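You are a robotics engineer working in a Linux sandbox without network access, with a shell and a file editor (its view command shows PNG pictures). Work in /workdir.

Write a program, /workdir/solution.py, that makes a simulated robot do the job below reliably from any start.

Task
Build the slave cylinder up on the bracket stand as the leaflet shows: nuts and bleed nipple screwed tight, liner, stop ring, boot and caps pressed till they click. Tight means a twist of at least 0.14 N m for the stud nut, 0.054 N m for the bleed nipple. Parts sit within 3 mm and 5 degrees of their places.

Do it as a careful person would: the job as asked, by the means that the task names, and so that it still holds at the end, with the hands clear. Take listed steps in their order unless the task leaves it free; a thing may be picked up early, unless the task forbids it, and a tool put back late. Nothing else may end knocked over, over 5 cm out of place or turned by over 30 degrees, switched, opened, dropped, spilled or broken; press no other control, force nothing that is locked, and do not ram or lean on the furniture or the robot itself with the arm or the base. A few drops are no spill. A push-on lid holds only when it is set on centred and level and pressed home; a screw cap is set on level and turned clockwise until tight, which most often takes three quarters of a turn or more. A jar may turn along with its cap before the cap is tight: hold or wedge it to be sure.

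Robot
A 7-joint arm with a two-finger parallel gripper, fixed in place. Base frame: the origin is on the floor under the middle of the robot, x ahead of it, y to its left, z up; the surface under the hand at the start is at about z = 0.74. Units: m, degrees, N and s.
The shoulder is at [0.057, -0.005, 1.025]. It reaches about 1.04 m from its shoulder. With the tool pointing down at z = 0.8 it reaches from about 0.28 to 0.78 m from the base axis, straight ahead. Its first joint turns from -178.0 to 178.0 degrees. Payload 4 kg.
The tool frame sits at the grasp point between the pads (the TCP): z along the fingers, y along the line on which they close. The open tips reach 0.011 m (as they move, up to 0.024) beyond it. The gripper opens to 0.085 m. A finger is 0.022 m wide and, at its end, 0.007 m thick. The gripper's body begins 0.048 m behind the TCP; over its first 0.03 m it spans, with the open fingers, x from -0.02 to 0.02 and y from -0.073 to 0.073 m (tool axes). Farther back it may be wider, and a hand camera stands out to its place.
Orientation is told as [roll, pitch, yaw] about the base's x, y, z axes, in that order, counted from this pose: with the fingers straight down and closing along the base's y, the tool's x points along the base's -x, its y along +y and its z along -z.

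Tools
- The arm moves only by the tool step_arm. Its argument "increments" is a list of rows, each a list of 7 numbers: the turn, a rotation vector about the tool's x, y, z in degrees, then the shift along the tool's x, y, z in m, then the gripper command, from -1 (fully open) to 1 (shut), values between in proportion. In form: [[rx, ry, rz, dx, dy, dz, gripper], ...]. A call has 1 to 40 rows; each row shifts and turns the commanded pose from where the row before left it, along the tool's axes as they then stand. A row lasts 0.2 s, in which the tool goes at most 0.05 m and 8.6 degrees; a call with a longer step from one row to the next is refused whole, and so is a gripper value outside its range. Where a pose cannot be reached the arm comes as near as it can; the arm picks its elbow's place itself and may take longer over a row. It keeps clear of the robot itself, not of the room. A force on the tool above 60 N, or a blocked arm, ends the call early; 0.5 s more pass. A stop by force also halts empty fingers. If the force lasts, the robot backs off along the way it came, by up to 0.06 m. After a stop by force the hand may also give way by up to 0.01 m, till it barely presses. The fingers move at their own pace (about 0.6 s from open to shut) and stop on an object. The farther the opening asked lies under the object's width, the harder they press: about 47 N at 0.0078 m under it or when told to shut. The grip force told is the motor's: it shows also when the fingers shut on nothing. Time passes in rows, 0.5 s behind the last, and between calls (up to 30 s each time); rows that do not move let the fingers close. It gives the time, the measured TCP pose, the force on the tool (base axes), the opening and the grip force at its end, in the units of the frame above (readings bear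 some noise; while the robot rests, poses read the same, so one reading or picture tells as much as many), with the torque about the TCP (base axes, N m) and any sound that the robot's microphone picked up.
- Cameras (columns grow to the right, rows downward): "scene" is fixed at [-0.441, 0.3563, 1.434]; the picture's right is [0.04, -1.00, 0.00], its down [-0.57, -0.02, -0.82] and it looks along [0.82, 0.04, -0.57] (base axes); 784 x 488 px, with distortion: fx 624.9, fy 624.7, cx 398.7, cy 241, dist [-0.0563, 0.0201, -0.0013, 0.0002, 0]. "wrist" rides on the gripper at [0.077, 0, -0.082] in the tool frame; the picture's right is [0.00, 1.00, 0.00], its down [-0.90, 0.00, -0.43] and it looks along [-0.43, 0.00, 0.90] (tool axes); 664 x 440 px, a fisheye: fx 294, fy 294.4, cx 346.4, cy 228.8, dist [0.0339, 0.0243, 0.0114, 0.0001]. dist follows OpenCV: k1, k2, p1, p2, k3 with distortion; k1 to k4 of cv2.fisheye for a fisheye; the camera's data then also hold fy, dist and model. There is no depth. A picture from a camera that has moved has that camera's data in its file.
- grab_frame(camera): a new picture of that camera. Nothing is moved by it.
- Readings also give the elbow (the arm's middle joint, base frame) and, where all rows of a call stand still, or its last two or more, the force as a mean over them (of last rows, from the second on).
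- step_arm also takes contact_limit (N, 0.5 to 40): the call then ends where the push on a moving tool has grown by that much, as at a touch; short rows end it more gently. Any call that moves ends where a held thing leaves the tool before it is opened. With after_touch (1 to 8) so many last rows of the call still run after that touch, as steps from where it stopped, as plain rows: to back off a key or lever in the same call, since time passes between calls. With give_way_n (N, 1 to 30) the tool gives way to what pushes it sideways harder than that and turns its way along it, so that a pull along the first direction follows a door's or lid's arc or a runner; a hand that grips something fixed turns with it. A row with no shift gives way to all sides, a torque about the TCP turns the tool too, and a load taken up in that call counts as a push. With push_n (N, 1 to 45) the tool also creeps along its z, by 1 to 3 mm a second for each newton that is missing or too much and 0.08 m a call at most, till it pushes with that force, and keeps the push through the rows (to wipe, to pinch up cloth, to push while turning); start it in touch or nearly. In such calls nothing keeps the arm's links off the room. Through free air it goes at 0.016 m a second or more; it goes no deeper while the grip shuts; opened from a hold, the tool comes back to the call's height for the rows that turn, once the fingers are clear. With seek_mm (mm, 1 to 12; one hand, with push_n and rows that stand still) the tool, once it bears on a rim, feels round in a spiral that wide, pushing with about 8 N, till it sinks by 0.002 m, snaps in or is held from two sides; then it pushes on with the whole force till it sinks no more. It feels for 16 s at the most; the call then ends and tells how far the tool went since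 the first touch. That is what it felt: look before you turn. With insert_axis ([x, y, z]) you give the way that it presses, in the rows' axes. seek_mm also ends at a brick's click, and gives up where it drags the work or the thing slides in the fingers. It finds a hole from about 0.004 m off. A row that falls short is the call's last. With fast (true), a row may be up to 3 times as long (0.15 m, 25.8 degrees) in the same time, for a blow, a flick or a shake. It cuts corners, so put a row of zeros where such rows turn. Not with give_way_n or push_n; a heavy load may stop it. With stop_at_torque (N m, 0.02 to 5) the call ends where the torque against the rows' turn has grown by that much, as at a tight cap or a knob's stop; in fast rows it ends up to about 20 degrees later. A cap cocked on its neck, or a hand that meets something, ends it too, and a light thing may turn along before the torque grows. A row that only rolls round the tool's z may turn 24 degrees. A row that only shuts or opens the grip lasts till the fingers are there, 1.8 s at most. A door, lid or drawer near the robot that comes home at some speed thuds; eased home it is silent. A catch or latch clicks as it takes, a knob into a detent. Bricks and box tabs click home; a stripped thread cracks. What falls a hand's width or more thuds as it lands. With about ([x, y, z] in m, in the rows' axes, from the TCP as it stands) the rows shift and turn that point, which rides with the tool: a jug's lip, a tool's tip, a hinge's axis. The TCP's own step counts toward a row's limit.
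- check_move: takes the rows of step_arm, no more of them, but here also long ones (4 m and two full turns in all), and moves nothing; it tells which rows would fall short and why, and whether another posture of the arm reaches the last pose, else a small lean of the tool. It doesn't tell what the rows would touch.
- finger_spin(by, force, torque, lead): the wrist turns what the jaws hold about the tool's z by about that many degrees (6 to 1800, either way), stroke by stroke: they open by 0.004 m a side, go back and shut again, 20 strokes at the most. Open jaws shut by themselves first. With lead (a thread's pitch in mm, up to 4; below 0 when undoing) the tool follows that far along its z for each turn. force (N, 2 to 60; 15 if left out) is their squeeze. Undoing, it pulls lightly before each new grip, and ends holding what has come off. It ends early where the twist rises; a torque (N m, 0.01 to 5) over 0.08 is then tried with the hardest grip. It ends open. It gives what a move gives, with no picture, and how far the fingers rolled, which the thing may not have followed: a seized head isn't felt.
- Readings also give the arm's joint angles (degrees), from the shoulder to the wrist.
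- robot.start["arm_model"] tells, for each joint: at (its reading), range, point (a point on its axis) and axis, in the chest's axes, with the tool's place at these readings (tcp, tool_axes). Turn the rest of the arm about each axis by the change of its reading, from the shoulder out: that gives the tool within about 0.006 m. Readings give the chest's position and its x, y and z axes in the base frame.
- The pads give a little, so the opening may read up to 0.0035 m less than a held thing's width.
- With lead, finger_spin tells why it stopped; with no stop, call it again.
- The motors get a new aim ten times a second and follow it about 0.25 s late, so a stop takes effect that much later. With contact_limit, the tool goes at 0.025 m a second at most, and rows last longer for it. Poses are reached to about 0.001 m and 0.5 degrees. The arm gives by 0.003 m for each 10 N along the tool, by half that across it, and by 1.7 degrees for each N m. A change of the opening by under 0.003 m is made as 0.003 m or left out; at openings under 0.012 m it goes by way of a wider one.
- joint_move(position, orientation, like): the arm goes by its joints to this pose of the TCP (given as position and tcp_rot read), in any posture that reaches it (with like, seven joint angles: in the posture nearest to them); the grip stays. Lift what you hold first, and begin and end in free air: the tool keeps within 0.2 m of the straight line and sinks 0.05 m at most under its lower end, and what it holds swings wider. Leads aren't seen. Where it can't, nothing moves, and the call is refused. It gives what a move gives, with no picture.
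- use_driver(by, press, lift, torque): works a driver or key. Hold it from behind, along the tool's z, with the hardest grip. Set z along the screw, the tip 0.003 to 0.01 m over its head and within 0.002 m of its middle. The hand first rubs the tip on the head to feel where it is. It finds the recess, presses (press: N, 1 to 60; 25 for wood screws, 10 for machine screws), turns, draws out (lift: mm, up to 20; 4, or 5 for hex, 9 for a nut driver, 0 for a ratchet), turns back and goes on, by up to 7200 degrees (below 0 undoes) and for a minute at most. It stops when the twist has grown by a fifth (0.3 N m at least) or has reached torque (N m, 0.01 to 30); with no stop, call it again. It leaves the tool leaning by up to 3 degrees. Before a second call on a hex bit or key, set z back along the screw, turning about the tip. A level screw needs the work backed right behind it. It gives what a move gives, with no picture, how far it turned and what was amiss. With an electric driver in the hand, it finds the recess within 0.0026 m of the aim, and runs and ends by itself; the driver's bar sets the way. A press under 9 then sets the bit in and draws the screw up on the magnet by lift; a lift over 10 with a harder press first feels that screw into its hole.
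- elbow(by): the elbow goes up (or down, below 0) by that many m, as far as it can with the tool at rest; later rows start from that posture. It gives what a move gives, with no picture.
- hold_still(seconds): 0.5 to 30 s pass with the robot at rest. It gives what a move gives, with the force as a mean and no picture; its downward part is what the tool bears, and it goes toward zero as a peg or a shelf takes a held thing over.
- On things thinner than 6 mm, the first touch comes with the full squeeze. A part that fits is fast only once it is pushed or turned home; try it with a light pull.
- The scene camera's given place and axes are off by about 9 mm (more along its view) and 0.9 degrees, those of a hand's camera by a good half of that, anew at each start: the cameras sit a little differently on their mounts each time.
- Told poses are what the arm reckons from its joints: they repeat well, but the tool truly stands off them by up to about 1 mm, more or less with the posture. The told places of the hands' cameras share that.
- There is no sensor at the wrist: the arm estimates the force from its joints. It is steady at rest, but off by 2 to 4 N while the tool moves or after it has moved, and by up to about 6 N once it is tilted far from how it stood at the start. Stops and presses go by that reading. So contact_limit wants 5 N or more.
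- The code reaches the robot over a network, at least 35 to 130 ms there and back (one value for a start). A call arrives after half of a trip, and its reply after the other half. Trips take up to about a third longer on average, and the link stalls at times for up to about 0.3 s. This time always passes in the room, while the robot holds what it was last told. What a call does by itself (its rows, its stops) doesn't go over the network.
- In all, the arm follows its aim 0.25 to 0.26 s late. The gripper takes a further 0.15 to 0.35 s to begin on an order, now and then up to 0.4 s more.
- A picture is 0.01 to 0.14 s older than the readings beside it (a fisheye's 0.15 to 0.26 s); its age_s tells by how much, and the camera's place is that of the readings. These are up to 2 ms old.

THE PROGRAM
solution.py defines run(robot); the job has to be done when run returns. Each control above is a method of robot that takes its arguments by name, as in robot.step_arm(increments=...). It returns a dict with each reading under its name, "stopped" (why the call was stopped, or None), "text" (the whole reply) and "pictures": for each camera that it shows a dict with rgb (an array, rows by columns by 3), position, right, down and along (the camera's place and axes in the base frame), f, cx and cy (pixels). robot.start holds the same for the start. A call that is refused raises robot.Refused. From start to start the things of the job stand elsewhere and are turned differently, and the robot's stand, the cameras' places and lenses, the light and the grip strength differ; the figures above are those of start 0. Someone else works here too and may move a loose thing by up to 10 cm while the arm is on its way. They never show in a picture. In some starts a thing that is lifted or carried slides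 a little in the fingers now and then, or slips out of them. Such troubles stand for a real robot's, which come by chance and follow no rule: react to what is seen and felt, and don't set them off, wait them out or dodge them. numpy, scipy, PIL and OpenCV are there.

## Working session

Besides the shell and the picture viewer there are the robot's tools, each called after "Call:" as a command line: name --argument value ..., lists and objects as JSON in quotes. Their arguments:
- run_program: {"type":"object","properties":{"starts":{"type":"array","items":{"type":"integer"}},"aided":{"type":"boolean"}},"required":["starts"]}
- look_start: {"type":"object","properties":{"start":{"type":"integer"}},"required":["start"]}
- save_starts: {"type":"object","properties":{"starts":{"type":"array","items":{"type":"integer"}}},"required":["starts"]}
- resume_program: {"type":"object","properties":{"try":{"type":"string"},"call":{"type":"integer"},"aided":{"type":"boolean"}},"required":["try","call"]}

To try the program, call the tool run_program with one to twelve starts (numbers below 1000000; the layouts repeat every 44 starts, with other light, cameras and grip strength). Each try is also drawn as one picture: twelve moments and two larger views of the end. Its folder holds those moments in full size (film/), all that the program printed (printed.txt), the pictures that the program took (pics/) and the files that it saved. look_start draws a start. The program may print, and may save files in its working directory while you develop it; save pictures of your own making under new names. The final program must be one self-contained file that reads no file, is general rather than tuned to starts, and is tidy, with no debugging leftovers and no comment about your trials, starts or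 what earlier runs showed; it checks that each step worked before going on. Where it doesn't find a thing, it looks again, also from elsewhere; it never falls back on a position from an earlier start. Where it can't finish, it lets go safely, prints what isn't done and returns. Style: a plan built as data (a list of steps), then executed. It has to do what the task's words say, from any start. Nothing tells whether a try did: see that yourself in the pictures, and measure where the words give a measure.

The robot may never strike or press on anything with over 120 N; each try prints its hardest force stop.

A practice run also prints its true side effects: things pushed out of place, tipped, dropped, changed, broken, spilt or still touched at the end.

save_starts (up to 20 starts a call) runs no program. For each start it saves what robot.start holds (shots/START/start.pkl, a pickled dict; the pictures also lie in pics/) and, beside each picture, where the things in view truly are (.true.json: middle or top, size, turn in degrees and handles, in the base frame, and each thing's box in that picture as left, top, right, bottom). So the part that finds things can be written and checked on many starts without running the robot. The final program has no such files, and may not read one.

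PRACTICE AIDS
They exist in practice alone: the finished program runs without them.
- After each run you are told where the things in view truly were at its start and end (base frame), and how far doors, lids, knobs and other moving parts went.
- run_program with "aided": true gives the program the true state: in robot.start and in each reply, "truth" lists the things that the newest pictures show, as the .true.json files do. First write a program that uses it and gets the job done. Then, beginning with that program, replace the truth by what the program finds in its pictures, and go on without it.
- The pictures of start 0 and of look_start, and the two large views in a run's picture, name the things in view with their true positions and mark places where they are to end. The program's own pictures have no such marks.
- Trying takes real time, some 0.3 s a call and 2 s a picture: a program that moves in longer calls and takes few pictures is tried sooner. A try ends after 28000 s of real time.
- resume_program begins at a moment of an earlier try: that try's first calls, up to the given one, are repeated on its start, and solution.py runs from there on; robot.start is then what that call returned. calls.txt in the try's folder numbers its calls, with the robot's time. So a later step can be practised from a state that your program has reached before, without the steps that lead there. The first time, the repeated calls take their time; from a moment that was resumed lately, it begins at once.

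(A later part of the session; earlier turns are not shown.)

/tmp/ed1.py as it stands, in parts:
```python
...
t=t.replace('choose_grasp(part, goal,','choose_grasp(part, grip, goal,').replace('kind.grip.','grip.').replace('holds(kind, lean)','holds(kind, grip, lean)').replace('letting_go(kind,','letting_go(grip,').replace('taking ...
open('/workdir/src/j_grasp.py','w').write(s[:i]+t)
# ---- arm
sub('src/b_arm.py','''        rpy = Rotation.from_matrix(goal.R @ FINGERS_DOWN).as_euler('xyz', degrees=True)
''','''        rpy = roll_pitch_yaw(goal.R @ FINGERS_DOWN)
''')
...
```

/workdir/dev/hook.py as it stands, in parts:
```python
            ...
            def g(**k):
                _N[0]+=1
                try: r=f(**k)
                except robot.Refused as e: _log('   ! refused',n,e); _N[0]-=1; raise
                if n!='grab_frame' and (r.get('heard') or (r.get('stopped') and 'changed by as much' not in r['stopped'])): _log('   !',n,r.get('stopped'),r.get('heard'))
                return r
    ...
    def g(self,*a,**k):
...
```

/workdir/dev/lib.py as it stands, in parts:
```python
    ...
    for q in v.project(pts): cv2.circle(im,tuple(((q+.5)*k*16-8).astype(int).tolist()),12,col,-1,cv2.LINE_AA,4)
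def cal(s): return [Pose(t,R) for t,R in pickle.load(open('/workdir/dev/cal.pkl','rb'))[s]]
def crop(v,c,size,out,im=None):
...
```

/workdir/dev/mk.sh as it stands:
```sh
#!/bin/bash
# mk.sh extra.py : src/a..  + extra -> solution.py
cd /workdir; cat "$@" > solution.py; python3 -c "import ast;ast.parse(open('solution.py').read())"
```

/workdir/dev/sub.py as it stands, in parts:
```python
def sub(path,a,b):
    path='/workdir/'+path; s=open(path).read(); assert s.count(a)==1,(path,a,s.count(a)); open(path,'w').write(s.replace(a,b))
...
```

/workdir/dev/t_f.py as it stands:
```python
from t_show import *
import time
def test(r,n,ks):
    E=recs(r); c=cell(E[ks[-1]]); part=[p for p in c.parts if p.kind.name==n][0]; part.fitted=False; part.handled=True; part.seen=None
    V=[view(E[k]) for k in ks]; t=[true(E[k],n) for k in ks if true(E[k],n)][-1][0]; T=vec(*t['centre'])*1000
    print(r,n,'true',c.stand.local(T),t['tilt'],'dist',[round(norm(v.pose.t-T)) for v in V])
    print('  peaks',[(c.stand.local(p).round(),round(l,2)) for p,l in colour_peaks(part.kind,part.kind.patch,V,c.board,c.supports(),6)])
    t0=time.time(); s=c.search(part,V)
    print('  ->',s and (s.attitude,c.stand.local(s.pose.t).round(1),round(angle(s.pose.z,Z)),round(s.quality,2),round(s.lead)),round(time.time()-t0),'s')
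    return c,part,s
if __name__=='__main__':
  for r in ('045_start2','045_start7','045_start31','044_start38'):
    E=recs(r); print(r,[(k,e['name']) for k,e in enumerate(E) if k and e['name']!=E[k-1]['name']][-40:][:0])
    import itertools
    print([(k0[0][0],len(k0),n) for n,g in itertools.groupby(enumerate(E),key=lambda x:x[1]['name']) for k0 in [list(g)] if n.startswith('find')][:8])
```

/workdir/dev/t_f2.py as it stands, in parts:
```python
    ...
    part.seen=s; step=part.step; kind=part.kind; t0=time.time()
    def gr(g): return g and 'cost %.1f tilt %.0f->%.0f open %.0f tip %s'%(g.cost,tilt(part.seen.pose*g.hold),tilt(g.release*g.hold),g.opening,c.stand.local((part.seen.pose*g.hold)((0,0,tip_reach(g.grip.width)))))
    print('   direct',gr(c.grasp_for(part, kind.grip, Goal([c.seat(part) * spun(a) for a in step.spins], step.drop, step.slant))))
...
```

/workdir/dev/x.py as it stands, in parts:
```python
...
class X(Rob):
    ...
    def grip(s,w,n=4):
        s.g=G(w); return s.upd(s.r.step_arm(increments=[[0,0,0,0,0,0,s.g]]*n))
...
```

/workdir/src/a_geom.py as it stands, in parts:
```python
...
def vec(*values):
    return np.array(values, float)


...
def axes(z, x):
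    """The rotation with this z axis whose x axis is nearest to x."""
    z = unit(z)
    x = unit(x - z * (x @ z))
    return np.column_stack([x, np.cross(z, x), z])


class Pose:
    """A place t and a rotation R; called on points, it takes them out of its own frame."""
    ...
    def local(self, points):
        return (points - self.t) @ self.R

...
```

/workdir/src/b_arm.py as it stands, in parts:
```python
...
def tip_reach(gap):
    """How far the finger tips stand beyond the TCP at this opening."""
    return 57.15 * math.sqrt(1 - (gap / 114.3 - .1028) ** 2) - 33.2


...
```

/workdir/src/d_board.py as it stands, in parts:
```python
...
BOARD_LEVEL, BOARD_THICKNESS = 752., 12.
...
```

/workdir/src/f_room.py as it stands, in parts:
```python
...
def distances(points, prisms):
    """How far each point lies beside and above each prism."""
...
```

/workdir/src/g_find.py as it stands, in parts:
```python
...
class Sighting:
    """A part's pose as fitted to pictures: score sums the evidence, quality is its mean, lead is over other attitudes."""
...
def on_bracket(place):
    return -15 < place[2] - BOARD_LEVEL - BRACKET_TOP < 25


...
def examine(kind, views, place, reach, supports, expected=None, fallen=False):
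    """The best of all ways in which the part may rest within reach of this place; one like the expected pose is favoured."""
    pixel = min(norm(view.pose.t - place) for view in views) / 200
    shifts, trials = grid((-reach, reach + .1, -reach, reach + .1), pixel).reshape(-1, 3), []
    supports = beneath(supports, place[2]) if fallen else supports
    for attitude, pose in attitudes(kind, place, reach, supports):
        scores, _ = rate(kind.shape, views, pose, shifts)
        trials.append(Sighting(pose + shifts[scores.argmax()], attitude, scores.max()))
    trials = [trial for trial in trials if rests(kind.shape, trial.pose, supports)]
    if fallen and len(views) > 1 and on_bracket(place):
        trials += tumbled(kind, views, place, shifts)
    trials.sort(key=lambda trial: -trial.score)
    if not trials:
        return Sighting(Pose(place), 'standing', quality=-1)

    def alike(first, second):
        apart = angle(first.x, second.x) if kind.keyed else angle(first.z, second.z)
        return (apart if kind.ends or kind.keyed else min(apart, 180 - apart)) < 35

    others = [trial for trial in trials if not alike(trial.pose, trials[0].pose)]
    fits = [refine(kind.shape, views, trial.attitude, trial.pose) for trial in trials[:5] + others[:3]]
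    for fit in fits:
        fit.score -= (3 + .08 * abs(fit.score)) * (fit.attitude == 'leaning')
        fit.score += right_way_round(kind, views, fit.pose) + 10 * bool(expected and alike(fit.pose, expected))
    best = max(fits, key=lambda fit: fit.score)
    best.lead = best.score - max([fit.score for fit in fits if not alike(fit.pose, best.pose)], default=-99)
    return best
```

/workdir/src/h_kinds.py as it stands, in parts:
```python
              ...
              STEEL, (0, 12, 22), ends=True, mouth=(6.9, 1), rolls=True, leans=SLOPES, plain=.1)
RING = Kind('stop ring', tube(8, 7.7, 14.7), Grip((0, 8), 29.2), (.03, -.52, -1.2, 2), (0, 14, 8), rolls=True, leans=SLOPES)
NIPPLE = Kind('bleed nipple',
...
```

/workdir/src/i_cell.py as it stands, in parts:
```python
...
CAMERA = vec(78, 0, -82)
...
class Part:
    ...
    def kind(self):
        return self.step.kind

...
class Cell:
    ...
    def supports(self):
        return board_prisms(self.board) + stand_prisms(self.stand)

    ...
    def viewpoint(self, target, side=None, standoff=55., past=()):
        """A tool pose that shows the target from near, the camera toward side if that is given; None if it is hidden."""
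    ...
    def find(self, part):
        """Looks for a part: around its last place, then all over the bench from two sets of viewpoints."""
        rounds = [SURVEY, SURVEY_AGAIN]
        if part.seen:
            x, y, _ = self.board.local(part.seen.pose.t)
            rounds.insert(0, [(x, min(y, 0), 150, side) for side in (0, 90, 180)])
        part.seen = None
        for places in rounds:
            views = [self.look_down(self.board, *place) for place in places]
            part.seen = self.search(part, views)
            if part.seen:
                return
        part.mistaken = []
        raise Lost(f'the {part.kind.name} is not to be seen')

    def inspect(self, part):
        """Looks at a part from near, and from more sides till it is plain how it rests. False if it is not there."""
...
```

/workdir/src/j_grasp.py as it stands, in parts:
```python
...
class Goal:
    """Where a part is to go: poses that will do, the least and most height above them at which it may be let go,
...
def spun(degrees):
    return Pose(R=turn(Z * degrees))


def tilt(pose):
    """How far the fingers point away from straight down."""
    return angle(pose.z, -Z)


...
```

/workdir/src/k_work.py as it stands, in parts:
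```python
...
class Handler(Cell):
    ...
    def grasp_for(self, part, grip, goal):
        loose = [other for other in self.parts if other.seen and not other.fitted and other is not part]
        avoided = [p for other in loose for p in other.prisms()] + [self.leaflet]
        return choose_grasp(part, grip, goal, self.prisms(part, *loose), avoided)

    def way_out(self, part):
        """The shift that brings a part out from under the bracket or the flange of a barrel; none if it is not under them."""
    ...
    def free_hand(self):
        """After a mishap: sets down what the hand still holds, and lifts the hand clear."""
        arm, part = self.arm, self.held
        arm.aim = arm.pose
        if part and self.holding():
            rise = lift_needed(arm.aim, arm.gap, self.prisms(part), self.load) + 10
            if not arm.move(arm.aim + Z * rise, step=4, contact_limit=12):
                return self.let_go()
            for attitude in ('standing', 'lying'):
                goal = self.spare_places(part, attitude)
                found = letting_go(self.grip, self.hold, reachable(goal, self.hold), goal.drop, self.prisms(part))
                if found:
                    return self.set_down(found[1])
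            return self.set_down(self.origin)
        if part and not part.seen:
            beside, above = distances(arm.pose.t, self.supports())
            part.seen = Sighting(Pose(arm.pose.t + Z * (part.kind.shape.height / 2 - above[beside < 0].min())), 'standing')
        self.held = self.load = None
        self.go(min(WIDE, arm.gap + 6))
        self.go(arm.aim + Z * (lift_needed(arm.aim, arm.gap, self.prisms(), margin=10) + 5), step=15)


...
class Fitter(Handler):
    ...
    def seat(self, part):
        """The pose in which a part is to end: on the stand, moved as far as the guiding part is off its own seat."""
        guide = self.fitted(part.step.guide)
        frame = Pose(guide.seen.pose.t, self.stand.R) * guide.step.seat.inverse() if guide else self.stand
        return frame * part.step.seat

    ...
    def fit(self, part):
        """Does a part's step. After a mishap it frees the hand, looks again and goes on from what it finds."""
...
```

View /workdir/pics/t.png

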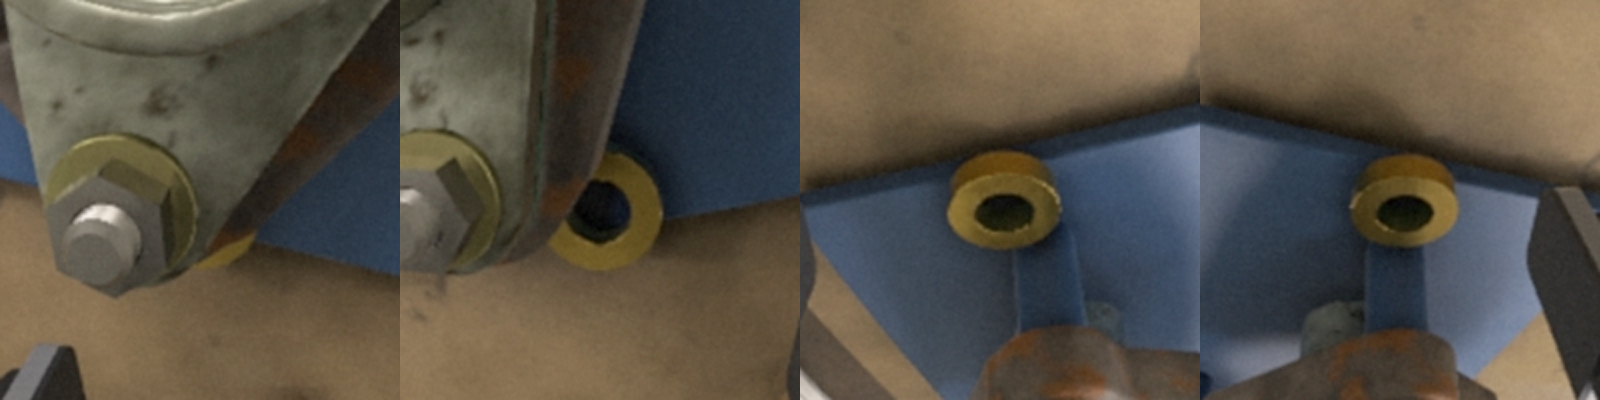

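```bash
cd /workdir && cat > /tmp/e8.py <<'E'
import sys; sys.path.insert(0,'/workdir/dev')
from sub import *
K='src/k_work.py'; I='src/i_cell.py'; H='src/h_kinds.py'; F='src/f_room.py'; G='src/g_find.py'
sub(K,'''            beside, above = distances(arm.pose.t, self.supports())
            part.seen = Sighting(Pose(arm.pose.t + Z * (part.kind.shape.height / 2 - above[beside < 0].min())), 'standing')
''','''            part.seen = Sighting(Pose((*arm.pose.t[:2], BOARD_LEVEL)), 'fallen')
''')
sub(I,'''            if part.seen:
                if self.inspect(part):''','''            if part.seen and part.seen.attitude != 'fallen':
                if self.inspect(part):''')
sub(G,"    best = max(fits, key=lambda fit: fit.score)\n","    best = max(fits, key=lambda fit: fit.score)\n    best.quality -= .1 * (fallen and on_bracket(best.pose.t))\n")
E
python /tmp/e8.py; cd dev; cat > t_f3.py <<'E'
from t_f import *
c,part,s=test('051_start25','stop ring',[2,3,4])
part.seen=s; step=part.step; kind=part.kind
class A: aim=Pose((500,300,900),axes(-Z,X))
c.arm=A
for side in (None,Z-X,Z+Y,Z-Y): p=c.viewpoint(s.pose.t,side,45,past=[part]); print(p and (c.stand.local(p(CAMERA)),tilt(p)))
def gr(g): return g and 'cost %.1f tilt %.0f->%.0f open %.0f tip %s'%(g.cost,tilt(part.seen.pose*g.hold),tilt(g.release*g.hold),g.opening,c.stand.local((part.seen.pose*g.hold)((0,0,tip_reach(g.grip.width)))))
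for d in ((0,0),(-4,0),(-8,0),(-30,25),(-40,-45),(-90,-62),(-90,45)):
    t0=time.time(); part.seen=replace(s,pose=s.pose+c.stand.R@vec(*d,0))
    print(c.stand.local(part.seen.pose.t),'direct',gr(c.grasp_for(part, kind.grip, Goal([c.seat(part) * spun(a) for a in step.spins], step.drop, step.slant))),c.way_out(part)@c.stand.R,round(time.time()-t0))
E
python t_f3.py
```

```text
051_start25 stop ring true [150.37   2.97  14.12] 0 dist [224, 230, 238]
  peaks [(array([152.,   2.,  19.]), np.float64(0.34)), (array([315., -54.,   8.]), np.float64(0.11)), (array([167.,   3.,   8.]), np.float64(0.1)), (array([160.,  20.,   8.]), np.float64(0.08)), (array([-168.,  -64.,    8.]), np.float64(0.07)), (array([135.,   2.,  76.]), np.float64(0.06))]
  -> ('standing', array([151.2,   2.6,  15.1]), 0, np.float64(0.79), 154) 1 s
(array([226.48,  23.1 , 142.12]), 0.00011459347208369784)
(array([120.86, -62.43, 165.27]), 24.000000000257383)
(array([ 95.83,  57.46, 187.12]), 0.00011459347208369784)
(array([239.38, -63.86, 115.27]), 24.000000000257383)
[151.24   2.56  15.12] direct cost 3.7 tilt 10->10 open 41 tip [157.1    3.1   13.98] [11.26 11.37  0.  ] 6
[147.24   2.56  15.12] direct cost 4.2 tilt 10->10 open 41 tip [154.82   4.63  13.63] [14.08 14.21  0.  ] 7
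[143.24   2.56  15.12] direct None [16.89 17.05  0.  ] 9
[121.24  27.56  15.12] direct None [14.08 14.21  0.  ] 10
[111.24 -42.44  15.12] direct None [  6.32 -23.15   0.  ] 10
[ 61.24 -59.44  15.12] direct None [ -5.09 -19.34   0.  ] 10
[61.24 47.56 15.12] direct None [ 5.09 19.34  0.  ] 10
```

```bash
cd /workdir && dev/mk.sh src/*.py dev/hook.py
```

```text
(no output)
```

Call:
run_program --starts '[44,46,51,66,75,56,61,76,77,80,83,70]' --aided true

```text
start 44: the program ran to its end; ended at 2755 s after 819 calls; force stops 0; side effects: none; picture: runs/052_start44/film.png
truly, at the start (base frame, m): flange gasket middle [0.235, 0.663, 0.761], turned -45.0 degrees; cylinder barrel middle [0.241, 0.5, 0.793], turned -45.0 degrees; thick washer middle [0.156, 0.601, 0.761], turned -45.0 degrees; thick washer middle [0.191, 0.566, 0.761], turned -45.0 degrees; return spring middle [0.822, 0.2, 0.751], turned 111.0 degrees; cup seal middle [0.689, 0.304, 0.752], turned 180.0 degrees; cylinder piston middle [0.573, 0.179, 0.765], turned 171.0 degrees; clutch rod middle [0.707, 0.205, 0.789], turned -45.0 degrees; steel liner middle [0.315, 0.576, 0.76], turned -45.0 degrees; stud nut middle [0.117, 0.562, 0.763], turned -45.0 degrees; stud nut middle [0.152, 0.527, 0.763], turned -45.0 degrees; brass stop ring middle [0.761, 0.161, 0.756], turned -23.0 degrees; bleed nipple middle [0.496, 0.148, 0.758], turned 66.0 degrees; red dust cap middle [0.626, 0.003, 0.746], turned -139.0 degrees; rubber boot middle [0.54, 0.059, 0.77], turned 70.0 degrees; blue rod tip middle [0.717, 0.253, 0.76], turned -113.0 degrees
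truly, at the end (base frame, m): flange gasket middle [0.484, 0.359, 0.821], turned -46.0 degrees; cylinder barrel middle [0.486, 0.361, 0.81], turned -45.0 degrees; thick washer middle [0.511, 0.329, 0.83], turned 7.0 degrees; thick washer middle [0.455, 0.386, 0.83], turned -94.0 degrees; clutch rod middle [0.483, 0.361, 0.868], turned -16.0 degrees; steel liner middle [0.404, 0.439, 0.812], turned -118.0 degrees; stud nut middle [0.511, 0.33, 0.834], turned -112.0 degrees; stud nut middle [0.455, 0.387, 0.834], turned -117.0 degrees; bleed nipple middle [0.459, 0.337, 0.845], turned -170.0 degrees; red dust cap middle [0.459, 0.337, 0.856], turned -55.0 degrees; rubber boot middle [0.483, 0.36, 0.862], turned 119.0 degrees; blue rod tip middle [0.483, 0.361, 0.903], turned 52.0 degrees; bracket stand middle [0.443, 0.4, 0.797], turned -45.0 degrees; slave cylinder job board middle [0.399, 0.356, 0.758], turned -45.0 degrees; slave cylinder leaflet middle [0.574, 0.606, 0.873], turned -49.0 degrees; box spanner middle [0.127, 0.466, 0.812], turned -42.0 degrees
Mishap: the nut does not get tight.
Mishap: the nut does not get tight.
Mishap: the nut does not get tight.
Mishap: the nut does not get tight.
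Mishap: the rod has slid in the fingers.
The slave cylinder is built.

start 46: the program ran to its end; ended at 993 s after 286 calls; force stops 0; side effects: none; picture: runs/052_start46/film.png
truly, at the start (base frame, m): flange gasket middle [0.199, 0.769, 0.761], turned -45.0 degrees; cylinder barrel middle [0.205, 0.606, 0.793], turned -45.0 degrees; thick washer middle [0.12, 0.707, 0.761], turned -45.0 degrees; thick washer middle [0.156, 0.672, 0.761], turned -45.0 degrees; return spring middle [0.53, 0.389, 0.769], turned 60.0 degrees; cup seal middle [0.588, 0.333, 0.757], turned -65.0 degrees; cylinder piston middle [0.634, 0.181, 0.765], turned 103.0 degrees; clutch rod middle [0.672, 0.311, 0.789], turned -45.0 degrees; steel liner middle [0.279, 0.682, 0.76], turned -45.0 degrees; stud nut middle [0.081, 0.668, 0.763], turned -45.0 degrees; stud nut middle [0.117, 0.633, 0.763], turned -45.0 degrees; brass stop ring middle [0.704, 0.287, 0.756], turned -14.0 degrees; bleed nipple middle [0.525, 0.293, 0.758], turned -156.0 degrees; red dust cap middle [0.515, 0.165, 0.758], turned -25.0 degrees; rubber boot middle [0.657, 0.363, 0.77], turned 149.0 degrees; blue rod tip middle [0.727, 0.223, 0.748], turned 46.0 degrees
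truly, at the end (base frame, m): flange gasket middle [0.456, 0.472, 0.821], turned -60.0 degrees; cylinder barrel middle [0.205, 0.606, 0.793], turned -45.0 degrees; thick washer middle [0.12, 0.707, 0.761], turned -45.0 degrees; thick washer middle [0.156, 0.672, 0.761], turned -45.0 degrees; return spring middle [0.53, 0.389, 0.769], turned 60.0 degrees; cup seal middle [0.588, 0.333, 0.757], turned -65.0 degrees; cylinder piston middle [0.634, 0.181, 0.765], turned 103.0 degrees; clutch rod middle [0.672, 0.311, 0.789], turned -45.0 degrees; steel liner middle [0.279, 0.682, 0.76], turned -45.0 degrees; stud nut middle [0.081, 0.668, 0.763], turned -45.0 degrees; stud nut middle [0.117, 0.633, 0.763], turned -45.0 degrees; brass stop ring middle [0.704, 0.287, 0.756], turned -14.0 degrees; bleed nipple middle [0.525, 0.293, 0.758], turned -156.0 degrees; red dust cap middle [0.515, 0.165, 0.758], turned -25.0 degrees; rubber boot middle [0.657, 0.363, 0.77], turned 149.0 degrees; blue rod tip middle [0.727, 0.223, 0.748], turned 46.0 degrees
Mishap: the gasket does not go in.
Mishap: the gasket is not seen on its seat.
Mishap: the gasket cannot be gripped where it is.
Mishap: the gasket cannot be gripped where it is.
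Mishap: the gasket cannot be gripped where it is.
Mishap: the gasket cannot be gripped where it is.
Mishap: the gasket cannot be gripped where it is.
Mishap: the gasket cannot be gripped where it is.
Stopped: the gasket could not be fitted.
Not fitted: gasket, liner, barrel, washer, washer, nut, nut, spring, cup seal, piston, stop ring, bleed nipple, red cap, rod, boot, blue tip

start 51: the program ran to its end; ended at 1440 s after 568 calls; force stops 0; side effects: none; picture: runs/052_start51/film.png
truly, at the start (base frame, m): flange gasket middle [0.27, 0.628, 0.761], turned -45.0 degrees; cylinder barrel middle [0.276, 0.464, 0.793], turned -45.0 degrees; thick washer middle [0.191, 0.566, 0.761], turned -45.0 degrees; thick washer middle [0.226, 0.53, 0.761], turned -45.0 degrees; return spring middle [0.762, 0.124, 0.769], turned -141.0 degrees; cup seal middle [0.68, 0.288, 0.757], turned -106.0 degrees; cylinder piston middle [0.607, 0.22, 0.765], turned 170.0 degrees; clutch rod middle [0.742, 0.17, 0.789], turned -45.0 degrees; steel liner middle [0.35, 0.541, 0.76], turned -45.0 degrees; stud nut middle [0.152, 0.527, 0.763], turned -45.0 degrees; stud nut middle [0.187, 0.491, 0.763], turned -45.0 degrees; brass stop ring middle [0.673, 0.058, 0.756], turned 145.0 degrees; bleed nipple middle [0.524, 0.081, 0.758], turned -48.0 degrees; rubber boot middle [0.633, 0.132, 0.77], turned 57.0 degrees; blue rod tip middle [0.688, -0.036, 0.748], turned -141.0 degrees; box spanner middle [0.163, 0.431, 0.812], turned -45.0 degrees
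truly, at the end (base frame, m): flange gasket middle [0.52, 0.324, 0.821], turned -45.0 degrees; cylinder barrel middle [0.523, 0.326, 0.81], turned -45.0 degrees; thick washer middle [0.547, 0.295, 0.83], turned 43.0 degrees; thick washer middle [0.491, 0.352, 0.83], turned -52.0 degrees; clutch rod middle [0.519, 0.325, 0.868], turned 79.0 degrees; steel liner middle [0.44, 0.404, 0.812], turned -116.0 degrees; stud nut middle [0.548, 0.296, 0.834], turned -115.0 degrees; stud nut middle [0.491, 0.352, 0.834], turned -116.0 degrees; bleed nipple middle [0.495, 0.302, 0.845], turned -176.0 degrees; red dust cap middle [0.495, 0.302, 0.856], turned -142.0 degrees; rubber boot middle [0.519, 0.325, 0.862], turned 105.0 degrees; blue rod tip middle [0.519, 0.325, 0.903], turned -180.0 degrees; bracket stand middle [0.479, 0.365, 0.797], turned -45.0 degrees; slave cylinder job board middle [0.435, 0.321, 0.758], turned -45.0 degrees; slave cylinder leaflet middle [0.641, 0.561, 0.873], turned -37.0 degrees; box spanner middle [0.162, 0.431, 0.812], turned -43.0 degrees
The slave cylinder is built.

start 66: the program ran to its end; ended at 1405 s after 537 calls; force stops 0; side effects: none; picture: runs/052_start66/film.png
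truly, at the start (base frame, m): flange gasket middle [0.199, 0.699, 0.761], turned -45.0 degrees; cylinder barrel middle [0.205, 0.535, 0.793], turned -45.0 degrees; thick washer middle [0.12, 0.636, 0.761], turned -45.0 degrees; thick washer middle [0.156, 0.601, 0.761], turned -45.0 degrees; return spring middle [0.581, 0.257, 0.769], turned 100.0 degrees; cup seal middle [0.705, 0.295, 0.752], turned -43.0 degrees; cylinder piston middle [0.728, 0.216, 0.765], turned -96.0 degrees; clutch rod middle [0.672, 0.24, 0.789], turned -45.0 degrees; steel liner middle [0.292, 0.613, 0.76], turned 131.0 degrees; stud nut middle [0.081, 0.598, 0.763], turned -45.0 degrees; stud nut middle [0.117, 0.562, 0.763], turned -45.0 degrees; brass stop ring middle [0.626, 0.108, 0.756], turned -97.0 degrees; bleed nipple middle [0.61, 0.22, 0.758], turned -157.0 degrees; red dust cap middle [0.47, 0.17, 0.758], turned 147.0 degrees; rubber boot middle [0.519, 0.086, 0.77], turned -165.0 degrees; blue rod tip middle [0.661, 0.2, 0.76], turned 146.0 degrees
truly, at the end (base frame, m): cylinder barrel middle [0.451, 0.398, 0.81], turned -45.0 degrees; thick washer middle [0.476, 0.367, 0.83], turned -109.0 degrees; thick washer middle [0.42, 0.424, 0.83], turned -110.0 degrees; clutch rod middle [0.447, 0.397, 0.868], turned 136.0 degrees; steel liner middle [0.369, 0.475, 0.812], turned 61.0 degrees; stud nut middle [0.477, 0.367, 0.834], turned -119.0 degrees; stud nut middle [0.42, 0.424, 0.834], turned 59.0 degrees; bleed nipple middle [0.424, 0.373, 0.845], turned 106.0 degrees; red dust cap middle [0.424, 0.373, 0.856], turned 167.0 degrees; rubber boot middle [0.447, 0.397, 0.862], turned -113.0 degrees; blue rod tip middle [0.447, 0.397, 0.903], turned 165.0 degrees; bracket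 stand middle [0.408, 0.436, 0.797], turned -45.0 degrees; slave cylinder job board middle [0.364, 0.393, 0.758], turned -45.0 degrees; slave cylinder leaflet middle [0.586, 0.621, 0.873], turned -50.0 degrees; box spanner middle [0.092, 0.502, 0.812], turned -45.0 degrees
The slave cylinder is built.

start 75: the program ran to its end; ended at 1358 s after 537 calls; force stops 1, the hardest at 60 N; side effects: none; picture: runs/052_start75/film.png
truly, at the start (base frame, m): flange gasket middle [0.306, 0.663, 0.761], turned -45.0 degrees; cylinder barrel middle [0.311, 0.5, 0.793], turned -45.0 degrees; thick washer middle [0.226, 0.601, 0.761], turned -45.0 degrees; thick washer middle [0.262, 0.566, 0.761], turned -45.0 degrees; return spring middle [0.675, 0.342, 0.769], turned 137.0 degrees; cup seal middle [0.679, 0.279, 0.757], turned 95.0 degrees; cylinder piston middle [0.581, 0.035, 0.765], turned -91.0 degrees; clutch rod middle [0.778, 0.205, 0.789], turned -45.0 degrees; steel liner middle [0.385, 0.576, 0.76], turned -45.0 degrees; stud nut middle [0.187, 0.562, 0.763], turned -45.0 degrees; stud nut middle [0.223, 0.527, 0.763], turned -45.0 degrees; brass stop ring middle [0.695, 0.004, 0.752], turned 144.0 degrees; bleed nipple middle [0.681, 0.057, 0.758], turned 134.0 degrees; red dust cap middle [0.66, 0.209, 0.758], turned 20.0 degrees; rubber boot middle [0.688, 0.162, 0.77], turned -13.0 degrees; blue rod tip middle [0.635, 0.003, 0.76], turned 149.0 degrees
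truly, at the end (base frame, m): cylinder barrel middle [0.557, 0.362, 0.81], turned -45.0 degrees; thick washer middle [0.583, 0.332, 0.83], turned -106.0 degrees; clutch rod middle [0.553, 0.361, 0.868], turned -92.0 degrees; steel liner middle [0.475, 0.44, 0.812], turned -116.0 degrees; stud nut middle [0.583, 0.331, 0.834], turned -120.0 degrees; stud nut middle [0.526, 0.388, 0.834], turned 60.0 degrees; bleed nipple middle [0.529, 0.337, 0.845], turned -158.0 degrees; red dust cap middle [0.529, 0.337, 0.856], turned 40.0 degrees; rubber boot middle [0.553, 0.361, 0.862], turned 37.0 degrees; blue rod tip middle [0.553, 0.361, 0.903], turned 169.0 degrees; bracket stand middle [0.514, 0.401, 0.797], turned -45.0 degrees; slave cylinder job board middle [0.47, 0.357, 0.758], turned -45.0 degrees; slave cylinder leaflet middle [0.762, 0.496, 0.873], turned -49.0 degrees; box spanner middle [0.198, 0.467, 0.812], turned -45.0 degrees
The slave cylinder is built.

start 56: the program ran to its end; ended at 1383 s after 530 calls; force stops 0; side effects: none; picture: runs/052_start56/film.png
truly, at the start (base frame, m): flange gasket middle [0.235, 0.592, 0.761], turned -45.0 degrees; cylinder barrel middle [0.241, 0.429, 0.793], turned -45.0 degrees; thick washer middle [0.156, 0.53, 0.761], turned -45.0 degrees; thick washer middle [0.191, 0.495, 0.761], turned -45.0 degrees; return spring middle [0.587, 0.198, 0.769], turned 167.0 degrees; cup seal middle [0.614, -0.01, 0.757], turned -51.0 degrees; cylinder piston middle [0.772, 0.184, 0.752], turned -42.0 degrees; clutch rod middle [0.707, 0.134, 0.789], turned -45.0 degrees; steel liner middle [0.045, 0.46, 0.76], turned -158.0 degrees; stud nut middle [0.117, 0.491, 0.763], turned -45.0 degrees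; stud nut middle [0.152, 0.456, 0.763], turned -45.0 degrees; brass stop ring middle [0.728, 0.095, 0.756], turned -89.0 degrees; bleed nipple middle [0.462, 0.45, 0.758], turned -179.0 degrees; red dust cap middle [0.672, 0.153, 0.758], turned 69.0 degrees; rubber boot middle [0.664, 0.029, 0.77], turned -92.0 degrees; blue rod tip middle [0.669, 0.214, 0.76], turned -76.0 degrees
truly, at the end (base frame, m): flange gasket middle [0.484, 0.289, 0.821], turned -45.0 degrees; cylinder barrel middle [0.486, 0.293, 0.81], turned -45.0 degrees; thick washer middle [0.512, 0.261, 0.83], turned -117.0 degrees; thick washer middle [0.455, 0.317, 0.83], turned -75.0 degrees; clutch rod middle [0.482, 0.292, 0.868], turned 153.0 degrees; steel liner middle [0.404, 0.369, 0.812], turned 61.0 degrees; stud nut middle [0.512, 0.261, 0.834], turned -111.0 degrees; stud nut middle [0.456, 0.318, 0.834], turned -111.0 degrees; bleed nipple middle [0.459, 0.268, 0.845], turned 178.0 degrees; red dust cap middle [0.459, 0.268, 0.856], turned 81.0 degrees; rubber boot middle [0.482, 0.291, 0.862], turned -45.0 degrees; blue rod tip middle [0.482, 0.292, 0.903], turned -56.0 degrees; bracket stand middle [0.443, 0.33, 0.797], turned -45.0 degrees; slave cylinder job board middle [0.399, 0.287, 0.758], turned -45.0 degrees; slave cylinder leaflet middle [0.62, 0.505, 0.873], turned -45.0 degrees; box spanner middle [0.127, 0.396, 0.812], turned -45.0 degrees
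Mishap: a move was stopped: stopped in row 3: the held thing left the tool; the commanded pose is now the measured one.
The slave cylinder is built.

start 61: the program ran to its end; ended at 1492 s after 540 calls; force stops 0; side effects: none; picture: runs/052_start61/film.png
truly, at the start (base frame, m): flange gasket middle [0.635, 0.353, 0.761], turned -90.0 degrees; cylinder barrel middle [0.645, 0.24, 0.793], turned 179.0 degrees; thick washer middle [0.535, 0.365, 0.761], turned -90.0 degrees; thick washer middle [0.535, 0.315, 0.761], turned -90.0 degrees; return spring middle [0.634, -0.418, 0.752], turned -14.0 degrees; cup seal middle [0.549, -0.202, 0.757], turned -122.0 degrees; cylinder piston middle [0.722, -0.361, 0.752], turned -89.0 degrees; clutch rod middle [0.645, -0.305, 0.789], turned -90.0 degrees; steel liner middle [0.402, 0.428, 0.756], turned -121.0 degrees; stud nut middle [0.48, 0.365, 0.763], turned -90.0 degrees; stud nut middle [0.48, 0.315, 0.763], turned -90.0 degrees; brass stop ring middle [0.7, -0.275, 0.753], turned 68.0 degrees; bleed nipple middle [0.584, -0.315, 0.758], turned 18.0 degrees; red dust cap middle [0.449, -0.253, 0.758], turned -173.0 degrees; rubber boot middle [0.441, -0.305, 0.77], turned 68.0 degrees; blue rod tip middle [0.577, -0.138, 0.76], turned 56.0 degrees
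truly, at the end (base frame, m): flange gasket middle [0.597, -0.039, 0.821], turned -90.0 degrees; cylinder barrel middle [0.6, -0.038, 0.81], turned -90.0 degrees; thick washer middle [0.596, -0.077, 0.83], turned -50.0 degrees; thick washer middle [0.596, 0.002, 0.83], turned -112.0 degrees; clutch rod middle [0.596, -0.036, 0.868], turned 108.0 degrees; steel liner middle [0.597, 0.075, 0.812], turned 57.0 degrees; stud nut middle [0.596, -0.078, 0.834], turned -167.0 degrees; stud nut middle [0.597, 0.002, 0.834], turned 16.0 degrees; bleed nipple middle [0.563, -0.036, 0.845], turned 157.0 degrees; red dust cap middle [0.563, -0.036, 0.856], turned 41.0 degrees; rubber boot middle [0.596, -0.036, 0.862], turned 74.0 degrees; blue rod tip middle [0.596, -0.036, 0.903], turned 111.0 degrees; bracket stand middle [0.597, 0.02, 0.797], turned -90.0 degrees; slave cylinder job board middle [0.535, 0.02, 0.758], turned -90.0 degrees; slave cylinder leaflet middle [0.861, 0.041, 0.873], turned -91.0 degrees; box spanner middle [0.42, 0.29, 0.812], turned -90.0 degrees
The slave cylinder is built.

start 76: the program ran to its end; ended at 1348 s after 514 calls; force stops 0; side effects: none; picture: runs/052_start76/film.png
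truly, at the start (base frame, m): flange gasket middle [0.685, 0.303, 0.761], turned -90.0 degrees; cylinder barrel middle [0.574, 0.183, 0.793], turned -90.0 degrees; thick washer middle [0.585, 0.315, 0.761], turned -90.0 degrees; thick washer middle [0.585, 0.265, 0.761], turned -90.0 degrees; return spring middle [0.5, -0.418, 0.769], turned 144.0 degrees; cup seal middle [0.596, -0.338, 0.757], turned -97.0 degrees; cylinder piston middle [0.629, -0.458, 0.752], turned 0.0 degrees; clutch rod middle [0.695, -0.355, 0.789], turned -90.0 degrees; steel liner middle [0.68, 0.185, 0.76], turned -90.0 degrees; stud nut middle [0.53, 0.315, 0.763], turned -90.0 degrees; stud nut middle [0.53, 0.265, 0.763], turned -90.0 degrees; brass stop ring middle [0.715, -0.21, 0.756], turned -62.0 degrees; red dust cap middle [0.475, -0.369, 0.758], turned -100.0 degrees; rubber boot middle [0.708, -0.406, 0.77], turned 163.0 degrees; blue rod tip middle [0.481, -0.326, 0.76], turned -38.0 degrees; slave cylinder job board middle [0.585, -0.03, 0.758], turned -90.0 degrees
truly, at the end (base frame, m): flange gasket middle [0.647, -0.089, 0.821], turned -90.0 degrees; cylinder barrel middle [0.65, -0.089, 0.81], turned -90.0 degrees; thick washer middle [0.647, -0.128, 0.83], turned -109.0 degrees; thick washer middle [0.647, -0.048, 0.83], turned -111.0 degrees; clutch rod middle [0.647, -0.087, 0.868], turned -112.0 degrees; steel liner middle [0.647, 0.025, 0.812], turned -114.0 degrees; stud nut middle [0.647, -0.128, 0.834], turned -163.0 degrees; stud nut middle [0.647, -0.048, 0.834], turned -162.0 degrees; bleed nipple middle [0.614, -0.087, 0.845], turned -130.0 degrees; red dust cap middle [0.614, -0.087, 0.856], turned -126.0 degrees; rubber boot middle [0.647, -0.087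, 0.862], turned 169.0 degrees; blue rod tip middle [0.647, -0.087, 0.903], turned -63.0 degrees; bracket stand middle [0.647, -0.03, 0.797], turned -90.0 degrees; slave cylinder job board middle [0.585, -0.03, 0.758], turned -90.0 degrees; slave cylinder leaflet middle [0.882, -0.084, 0.873], turned -86.0 degrees; box spanner middle [0.47, 0.24, 0.812], turned -90.0 degrees
The slave cylinder is built.

start 77: the program ran to its end; ended at 1428 s after 526 calls; force stops 0; side effects: none; picture: runs/052_start77/film.png
truly, at the start (base frame, m): flange gasket middle [0.535, 0.203, 0.761], turned -90.0 degrees; cylinder barrel middle [0.423, 0.083, 0.793], turned -90.0 degrees; thick washer middle [0.435, 0.215, 0.761], turned -90.0 degrees; thick washer middle [0.435, 0.165, 0.761], turned -90.0 degrees; return spring middle [0.589, -0.426, 0.769], turned -171.0 degrees; cup seal middle [0.332, -0.481, 0.757], turned -54.0 degrees; cylinder piston middle [0.578, -0.332, 0.765], turned 168.0 degrees; clutch rod middle [0.545, -0.455, 0.789], turned -90.0 degrees; steel liner middle [0.309, 0.257, 0.76], turned -10.0 degrees; stud nut middle [0.38, 0.215, 0.763], turned -90.0 degrees; stud nut middle [0.38, 0.165, 0.763], turned -90.0 degrees; brass stop ring middle [0.558, -0.537, 0.752], turned 110.0 degrees; bleed nipple middle [0.577, -0.475, 0.758], turned 70.0 degrees; red dust cap middle [0.423, -0.4, 0.758], turned 141.0 degrees; rubber boot middle [0.483, -0.498, 0.77], turned -40.0 degrees; blue rod tip middle [0.465, -0.284, 0.76], turned 73.0 degrees
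truly, at the end (base frame, m): flange gasket middle [0.497, -0.188, 0.821], turned -90.0 degrees; cylinder barrel middle [0.5, -0.187, 0.81], turned -90.0 degrees; thick washer middle [0.497, -0.227, 0.83], turned -105.0 degrees; clutch rod middle [0.497, -0.185, 0.868], turned -100.0 degrees; steel liner middle [0.497, -0.075, 0.812], turned -36.0 degrees; stud nut middle [0.497, -0.228, 0.834], turned -156.0 degrees; stud nut middle [0.497, -0.148, 0.834], turned -156.0 degrees; bleed nipple middle [0.464, -0.186, 0.845], turned 135.0 degrees; red dust cap middle [0.464, -0.186, 0.856], turned 118.0 degrees; rubber boot middle [0.497, -0.186, 0.862], turned -124.0 degrees; blue rod tip middle [0.497, -0.185, 0.903], turned 148.0 degrees; bracket stand middle [0.497, -0.13, 0.797], turned -90.0 degrees; slave cylinder job board middle [0.435, -0.13, 0.758], turned -90.0 degrees; slave cylinder leaflet middle [0.714, -0.053, 0.873], turned -91.0 degrees; box spanner middle [0.32, 0.14, 0.812], turned -90.0 degrees
Mishap: the nut is not on its thread.
The slave cylinder is built.

start 80: the program ran to its end; ended at 1543 s after 573 calls; force stops 0; side effects: none; picture: runs/052_start80/film.png
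truly, at the start (base frame, m): flange gasket middle [0.235, 0.734, 0.761], turned -45.0 degrees; cylinder barrel middle [0.241, 0.57, 0.793], turned -45.0 degrees; thick washer middle [0.156, 0.672, 0.761], turned -45.0 degrees; thick washer middle [0.191, 0.636, 0.761], turned -45.0 degrees; return spring middle [0.654, 0.306, 0.769], turned -59.0 degrees; cup seal middle [0.78, 0.291, 0.752], turned 135.0 degrees; cylinder piston middle [0.709, 0.39, 0.752], turned -44.0 degrees; clutch rod middle [0.707, 0.276, 0.789], turned -45.0 degrees; steel liner middle [0.349, 0.648, 0.76], turned -135.0 degrees; stud nut middle [0.117, 0.633, 0.763], turned -45.0 degrees; stud nut middle [0.152, 0.598, 0.763], turned -45.0 degrees; brass stop ring middle [0.682, 0.219, 0.756], turned 0.0 degrees; bleed nipple middle [0.723, 0.239, 0.758], turned -159.0 degrees; red dust cap middle [0.685, 0.102, 0.746], turned -143.0 degrees; rubber boot middle [0.608, 0.091, 0.77], turned 82.0 degrees; blue rod tip middle [0.56, 0.12, 0.76], turned 69.0 degrees
truly, at the end (base frame, m): flange gasket middle [0.484, 0.431, 0.821], turned -45.0 degrees; cylinder barrel middle [0.487, 0.434, 0.81], turned -45.0 degrees; thick washer middle [0.512, 0.402, 0.83], turned -90.0 degrees; thick washer middle [0.456, 0.459, 0.83], turned -111.0 degrees; clutch rod middle [0.483, 0.433, 0.868], turned 71.0 degrees; steel liner middle [0.405, 0.51, 0.812], turned -6.0 degrees; stud nut middle [0.513, 0.402, 0.834], turned -130.0 degrees; stud nut middle [0.456, 0.459, 0.834], turned 64.0 degrees; bleed nipple middle [0.46, 0.409, 0.845], turned 164.0 degrees; red dust cap middle [0.46, 0.409, 0.856], turned -100.0 degrees; rubber boot middle [0.483, 0.432, 0.862], turned 132.0 degrees; blue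 rod tip middle [0.483, 0.433, 0.903], turned 89.0 degrees; bracket stand middle [0.443, 0.472, 0.797], turned -45.0 degrees; slave cylinder job board middle [0.4, 0.428, 0.758], turned -45.0 degrees; slave cylinder leaflet middle [0.648, 0.623, 0.873], turned -42.0 degrees; box spanner middle [0.127, 0.538, 0.812], turned -44.0 degrees
The slave cylinder is built.

start 83: the program ran to its end; ended at 1489 s after 558 calls; force stops 0; side effects: none; picture: runs/052_start83/film.png
truly, at the start (base frame, m): flange gasket middle [0.306, 0.663, 0.761], turned -45.0 degrees; cylinder barrel middle [0.311, 0.5, 0.793], turned -45.0 degrees; thick washer middle [0.226, 0.601, 0.761], turned -45.0 degrees; thick washer middle [0.262, 0.566, 0.761], turned -45.0 degrees; return spring middle [0.651, 0.146, 0.769], turned 104.0 degrees; cup seal middle [0.771, 0.1, 0.757], turned 150.0 degrees; cylinder piston middle [0.675, 0.054, 0.765], turned 114.0 degrees; clutch rod middle [0.778, 0.205, 0.789], turned -45.0 degrees; steel liner middle [0.396, 0.591, 0.76], turned 128.0 degrees; stud nut middle [0.187, 0.562, 0.763], turned -45.0 degrees; stud nut middle [0.223, 0.527, 0.763], turned -45.0 degrees; brass stop ring middle [0.69, 0.276, 0.756], turned 177.0 degrees; bleed nipple middle [0.707, 0.018, 0.746], turned -40.0 degrees; red dust cap middle [0.815, 0.194, 0.758], turned -143.0 degrees; rubber boot middle [0.593, 0.029, 0.77], turned 105.0 degrees; blue rod tip middle [0.855, 0.108, 0.748], turned -145.0 degrees
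truly, at the end (base frame, m): flange gasket middle [0.555, 0.359, 0.821], turned -45.0 degrees; cylinder barrel middle [0.556, 0.363, 0.81], turned -45.0 degrees; thick washer middle [0.527, 0.388, 0.83], turned -96.0 degrees; clutch rod middle [0.553, 0.362, 0.868], turned -114.0 degrees; steel liner middle [0.475, 0.44, 0.812], turned 58.0 degrees; stud nut middle [0.527, 0.388, 0.834], turned -119.0 degrees; bleed nipple middle [0.529, 0.338, 0.845], turned 157.0 degrees; red dust cap middle [0.529, 0.338, 0.856], turned -19.0 degrees; rubber boot middle [0.553, 0.361, 0.862], turned 156.0 degrees; blue rod tip middle [0.553, 0.362, 0.903], turned -33.0 degrees; bracket stand middle [0.514, 0.401, 0.797], turned -45.0 degrees; slave cylinder job board middle [0.47, 0.357, 0.758], turned -45.0 degrees; slave cylinder leaflet middle [0.669, 0.588, 0.873], turned -47.0 degrees; box spanner middle [0.198, 0.467, 0.812], turned -42.0 degrees
Mishap: something is in the way of the bleed nipple.
Mishap: a move was stopped: stopped in row 2: the held thing left the tool; the commanded pose is now the measured one.
The slave cylinder is built.

start 70: the program ran to its end; ended at 1259 s after 492 calls; force stops 0; side effects: none; picture: runs/052_start70/film.png
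truly, at the start (base frame, m): flange gasket middle [0.535, 0.253, 0.761], turned -90.0 degrees; cylinder barrel middle [0.424, 0.133, 0.793], turned -90.0 degrees; thick washer middle [0.435, 0.265, 0.761], turned -90.0 degrees; thick washer middle [0.435, 0.215, 0.761], turned -90.0 degrees; return spring middle [0.525, -0.506, 0.751], turned 168.0 degrees; cup seal middle [0.586, -0.313, 0.757], turned 101.0 degrees; cylinder piston middle [0.335, -0.429, 0.765], turned 47.0 degrees; clutch rod middle [0.545, -0.405, 0.789], turned -90.0 degrees; steel liner middle [0.56, 0.141, 0.76], turned -175.0 degrees; stud nut middle [0.38, 0.265, 0.763], turned -90.0 degrees; stud nut middle [0.38, 0.215, 0.763], turned -90.0 degrees; brass stop ring middle [0.484, -0.428, 0.756], turned -4.0 degrees; bleed nipple middle [0.417, -0.397, 0.758], turned -115.0 degrees; red dust cap middle [0.339, -0.474, 0.758], turned -150.0 degrees; rubber boot middle [0.471, -0.495, 0.765], turned -73.0 degrees; blue rod tip middle [0.38, -0.466, 0.76], turned 113.0 degrees
truly, at the end (base frame, m): flange gasket middle [0.497, -0.139, 0.821], turned -90.0 degrees; cylinder barrel middle [0.501, -0.138, 0.81], turned -90.0 degrees; thick washer middle [0.497, -0.177, 0.83], turned -108.0 degrees; thick washer middle [0.497, -0.098, 0.83], turned -111.0 degrees; clutch rod middle [0.498, -0.136, 0.868], turned -110.0 degrees; steel liner middle [0.497, -0.025, 0.812], turned 159.0 degrees; stud nut middle [0.497, -0.178, 0.834], turned -160.0 degrees; stud nut middle [0.497, -0.098, 0.834], turned -162.0 degrees; bleed nipple middle [0.464, -0.136, 0.845], turned 109.0 degrees; red dust cap middle [0.464, -0.136, 0.856], turned -175.0 degrees; rubber boot middle [0.497, -0.137,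 0.862], turned -44.0 degrees; blue rod tip middle [0.498, -0.137, 0.903], turned 88.0 degrees; bracket stand middle [0.497, -0.08, 0.797], turned -90.0 degrees; slave cylinder job board middle [0.435, -0.08, 0.758], turned -90.0 degrees; slave cylinder leaflet middle [0.76, -0.097, 0.873], turned -85.0 degrees; box spanner middle [0.32, 0.19, 0.812], turned -90.0 degrees
The slave cylinder is built.
```

```bash
cd /workdir; ls; ls runs | tail -20; cat dev/G; wc -l src/*.py
```

```text
dev
exp
pics
runs
shots
show_truth.py
solution.py
src
start0
050_start25
050_start29
050_start30
050_start34
050_start35
050_start41
050_start42
051_start25
052_start44
052_start46
052_start51
052_start56
052_start61
052_start66
052_start70
052_start75
052_start76
052_start77
052_start80
052_start83
#!/bin/bash
# G run pattern [n] [skip] [width]: log lines from the first match of pattern
grep -v -E "^ *[0-9]+ +[0-9]+ (fit|take|bear_down|set_down|lay_anew|free_hand|press|sink) " /workdir/runs/$1/log.txt | sed -E 's/^ *([0-9]+) +[0-9]+ /\1 /; s/ +/ /g; s/cpu [0-9]+ //; s/ow [0-9]+: the force on the tool/STOP/; s/\[ /[/g; s/ \]/]/g; s/take_bearings/tb/; s/height_over_seat/hos/; s/ pic / p/; s/ stand \[[^]]*\] match/ m/' | grep -m1 -A$(( ${3:-20} + ${4:-0} )) -E "$2" | tail -n +$(( ${4:-0} + 1 )) | cut -c1-${5:-150}
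  106 src/a_geom.py
  143 src/b_arm.py
  190 src/c_view.py
   99 src/d_board.py
   89 src/e_shape.py
  130 src/f_room.py
  158 src/g_find.py
  109 src/h_kinds.py
  280 src/i_cell.py
  158 src/j_grasp.py
  420 src/k_work.py
   75 src/l_plan.py
 1957 total
```

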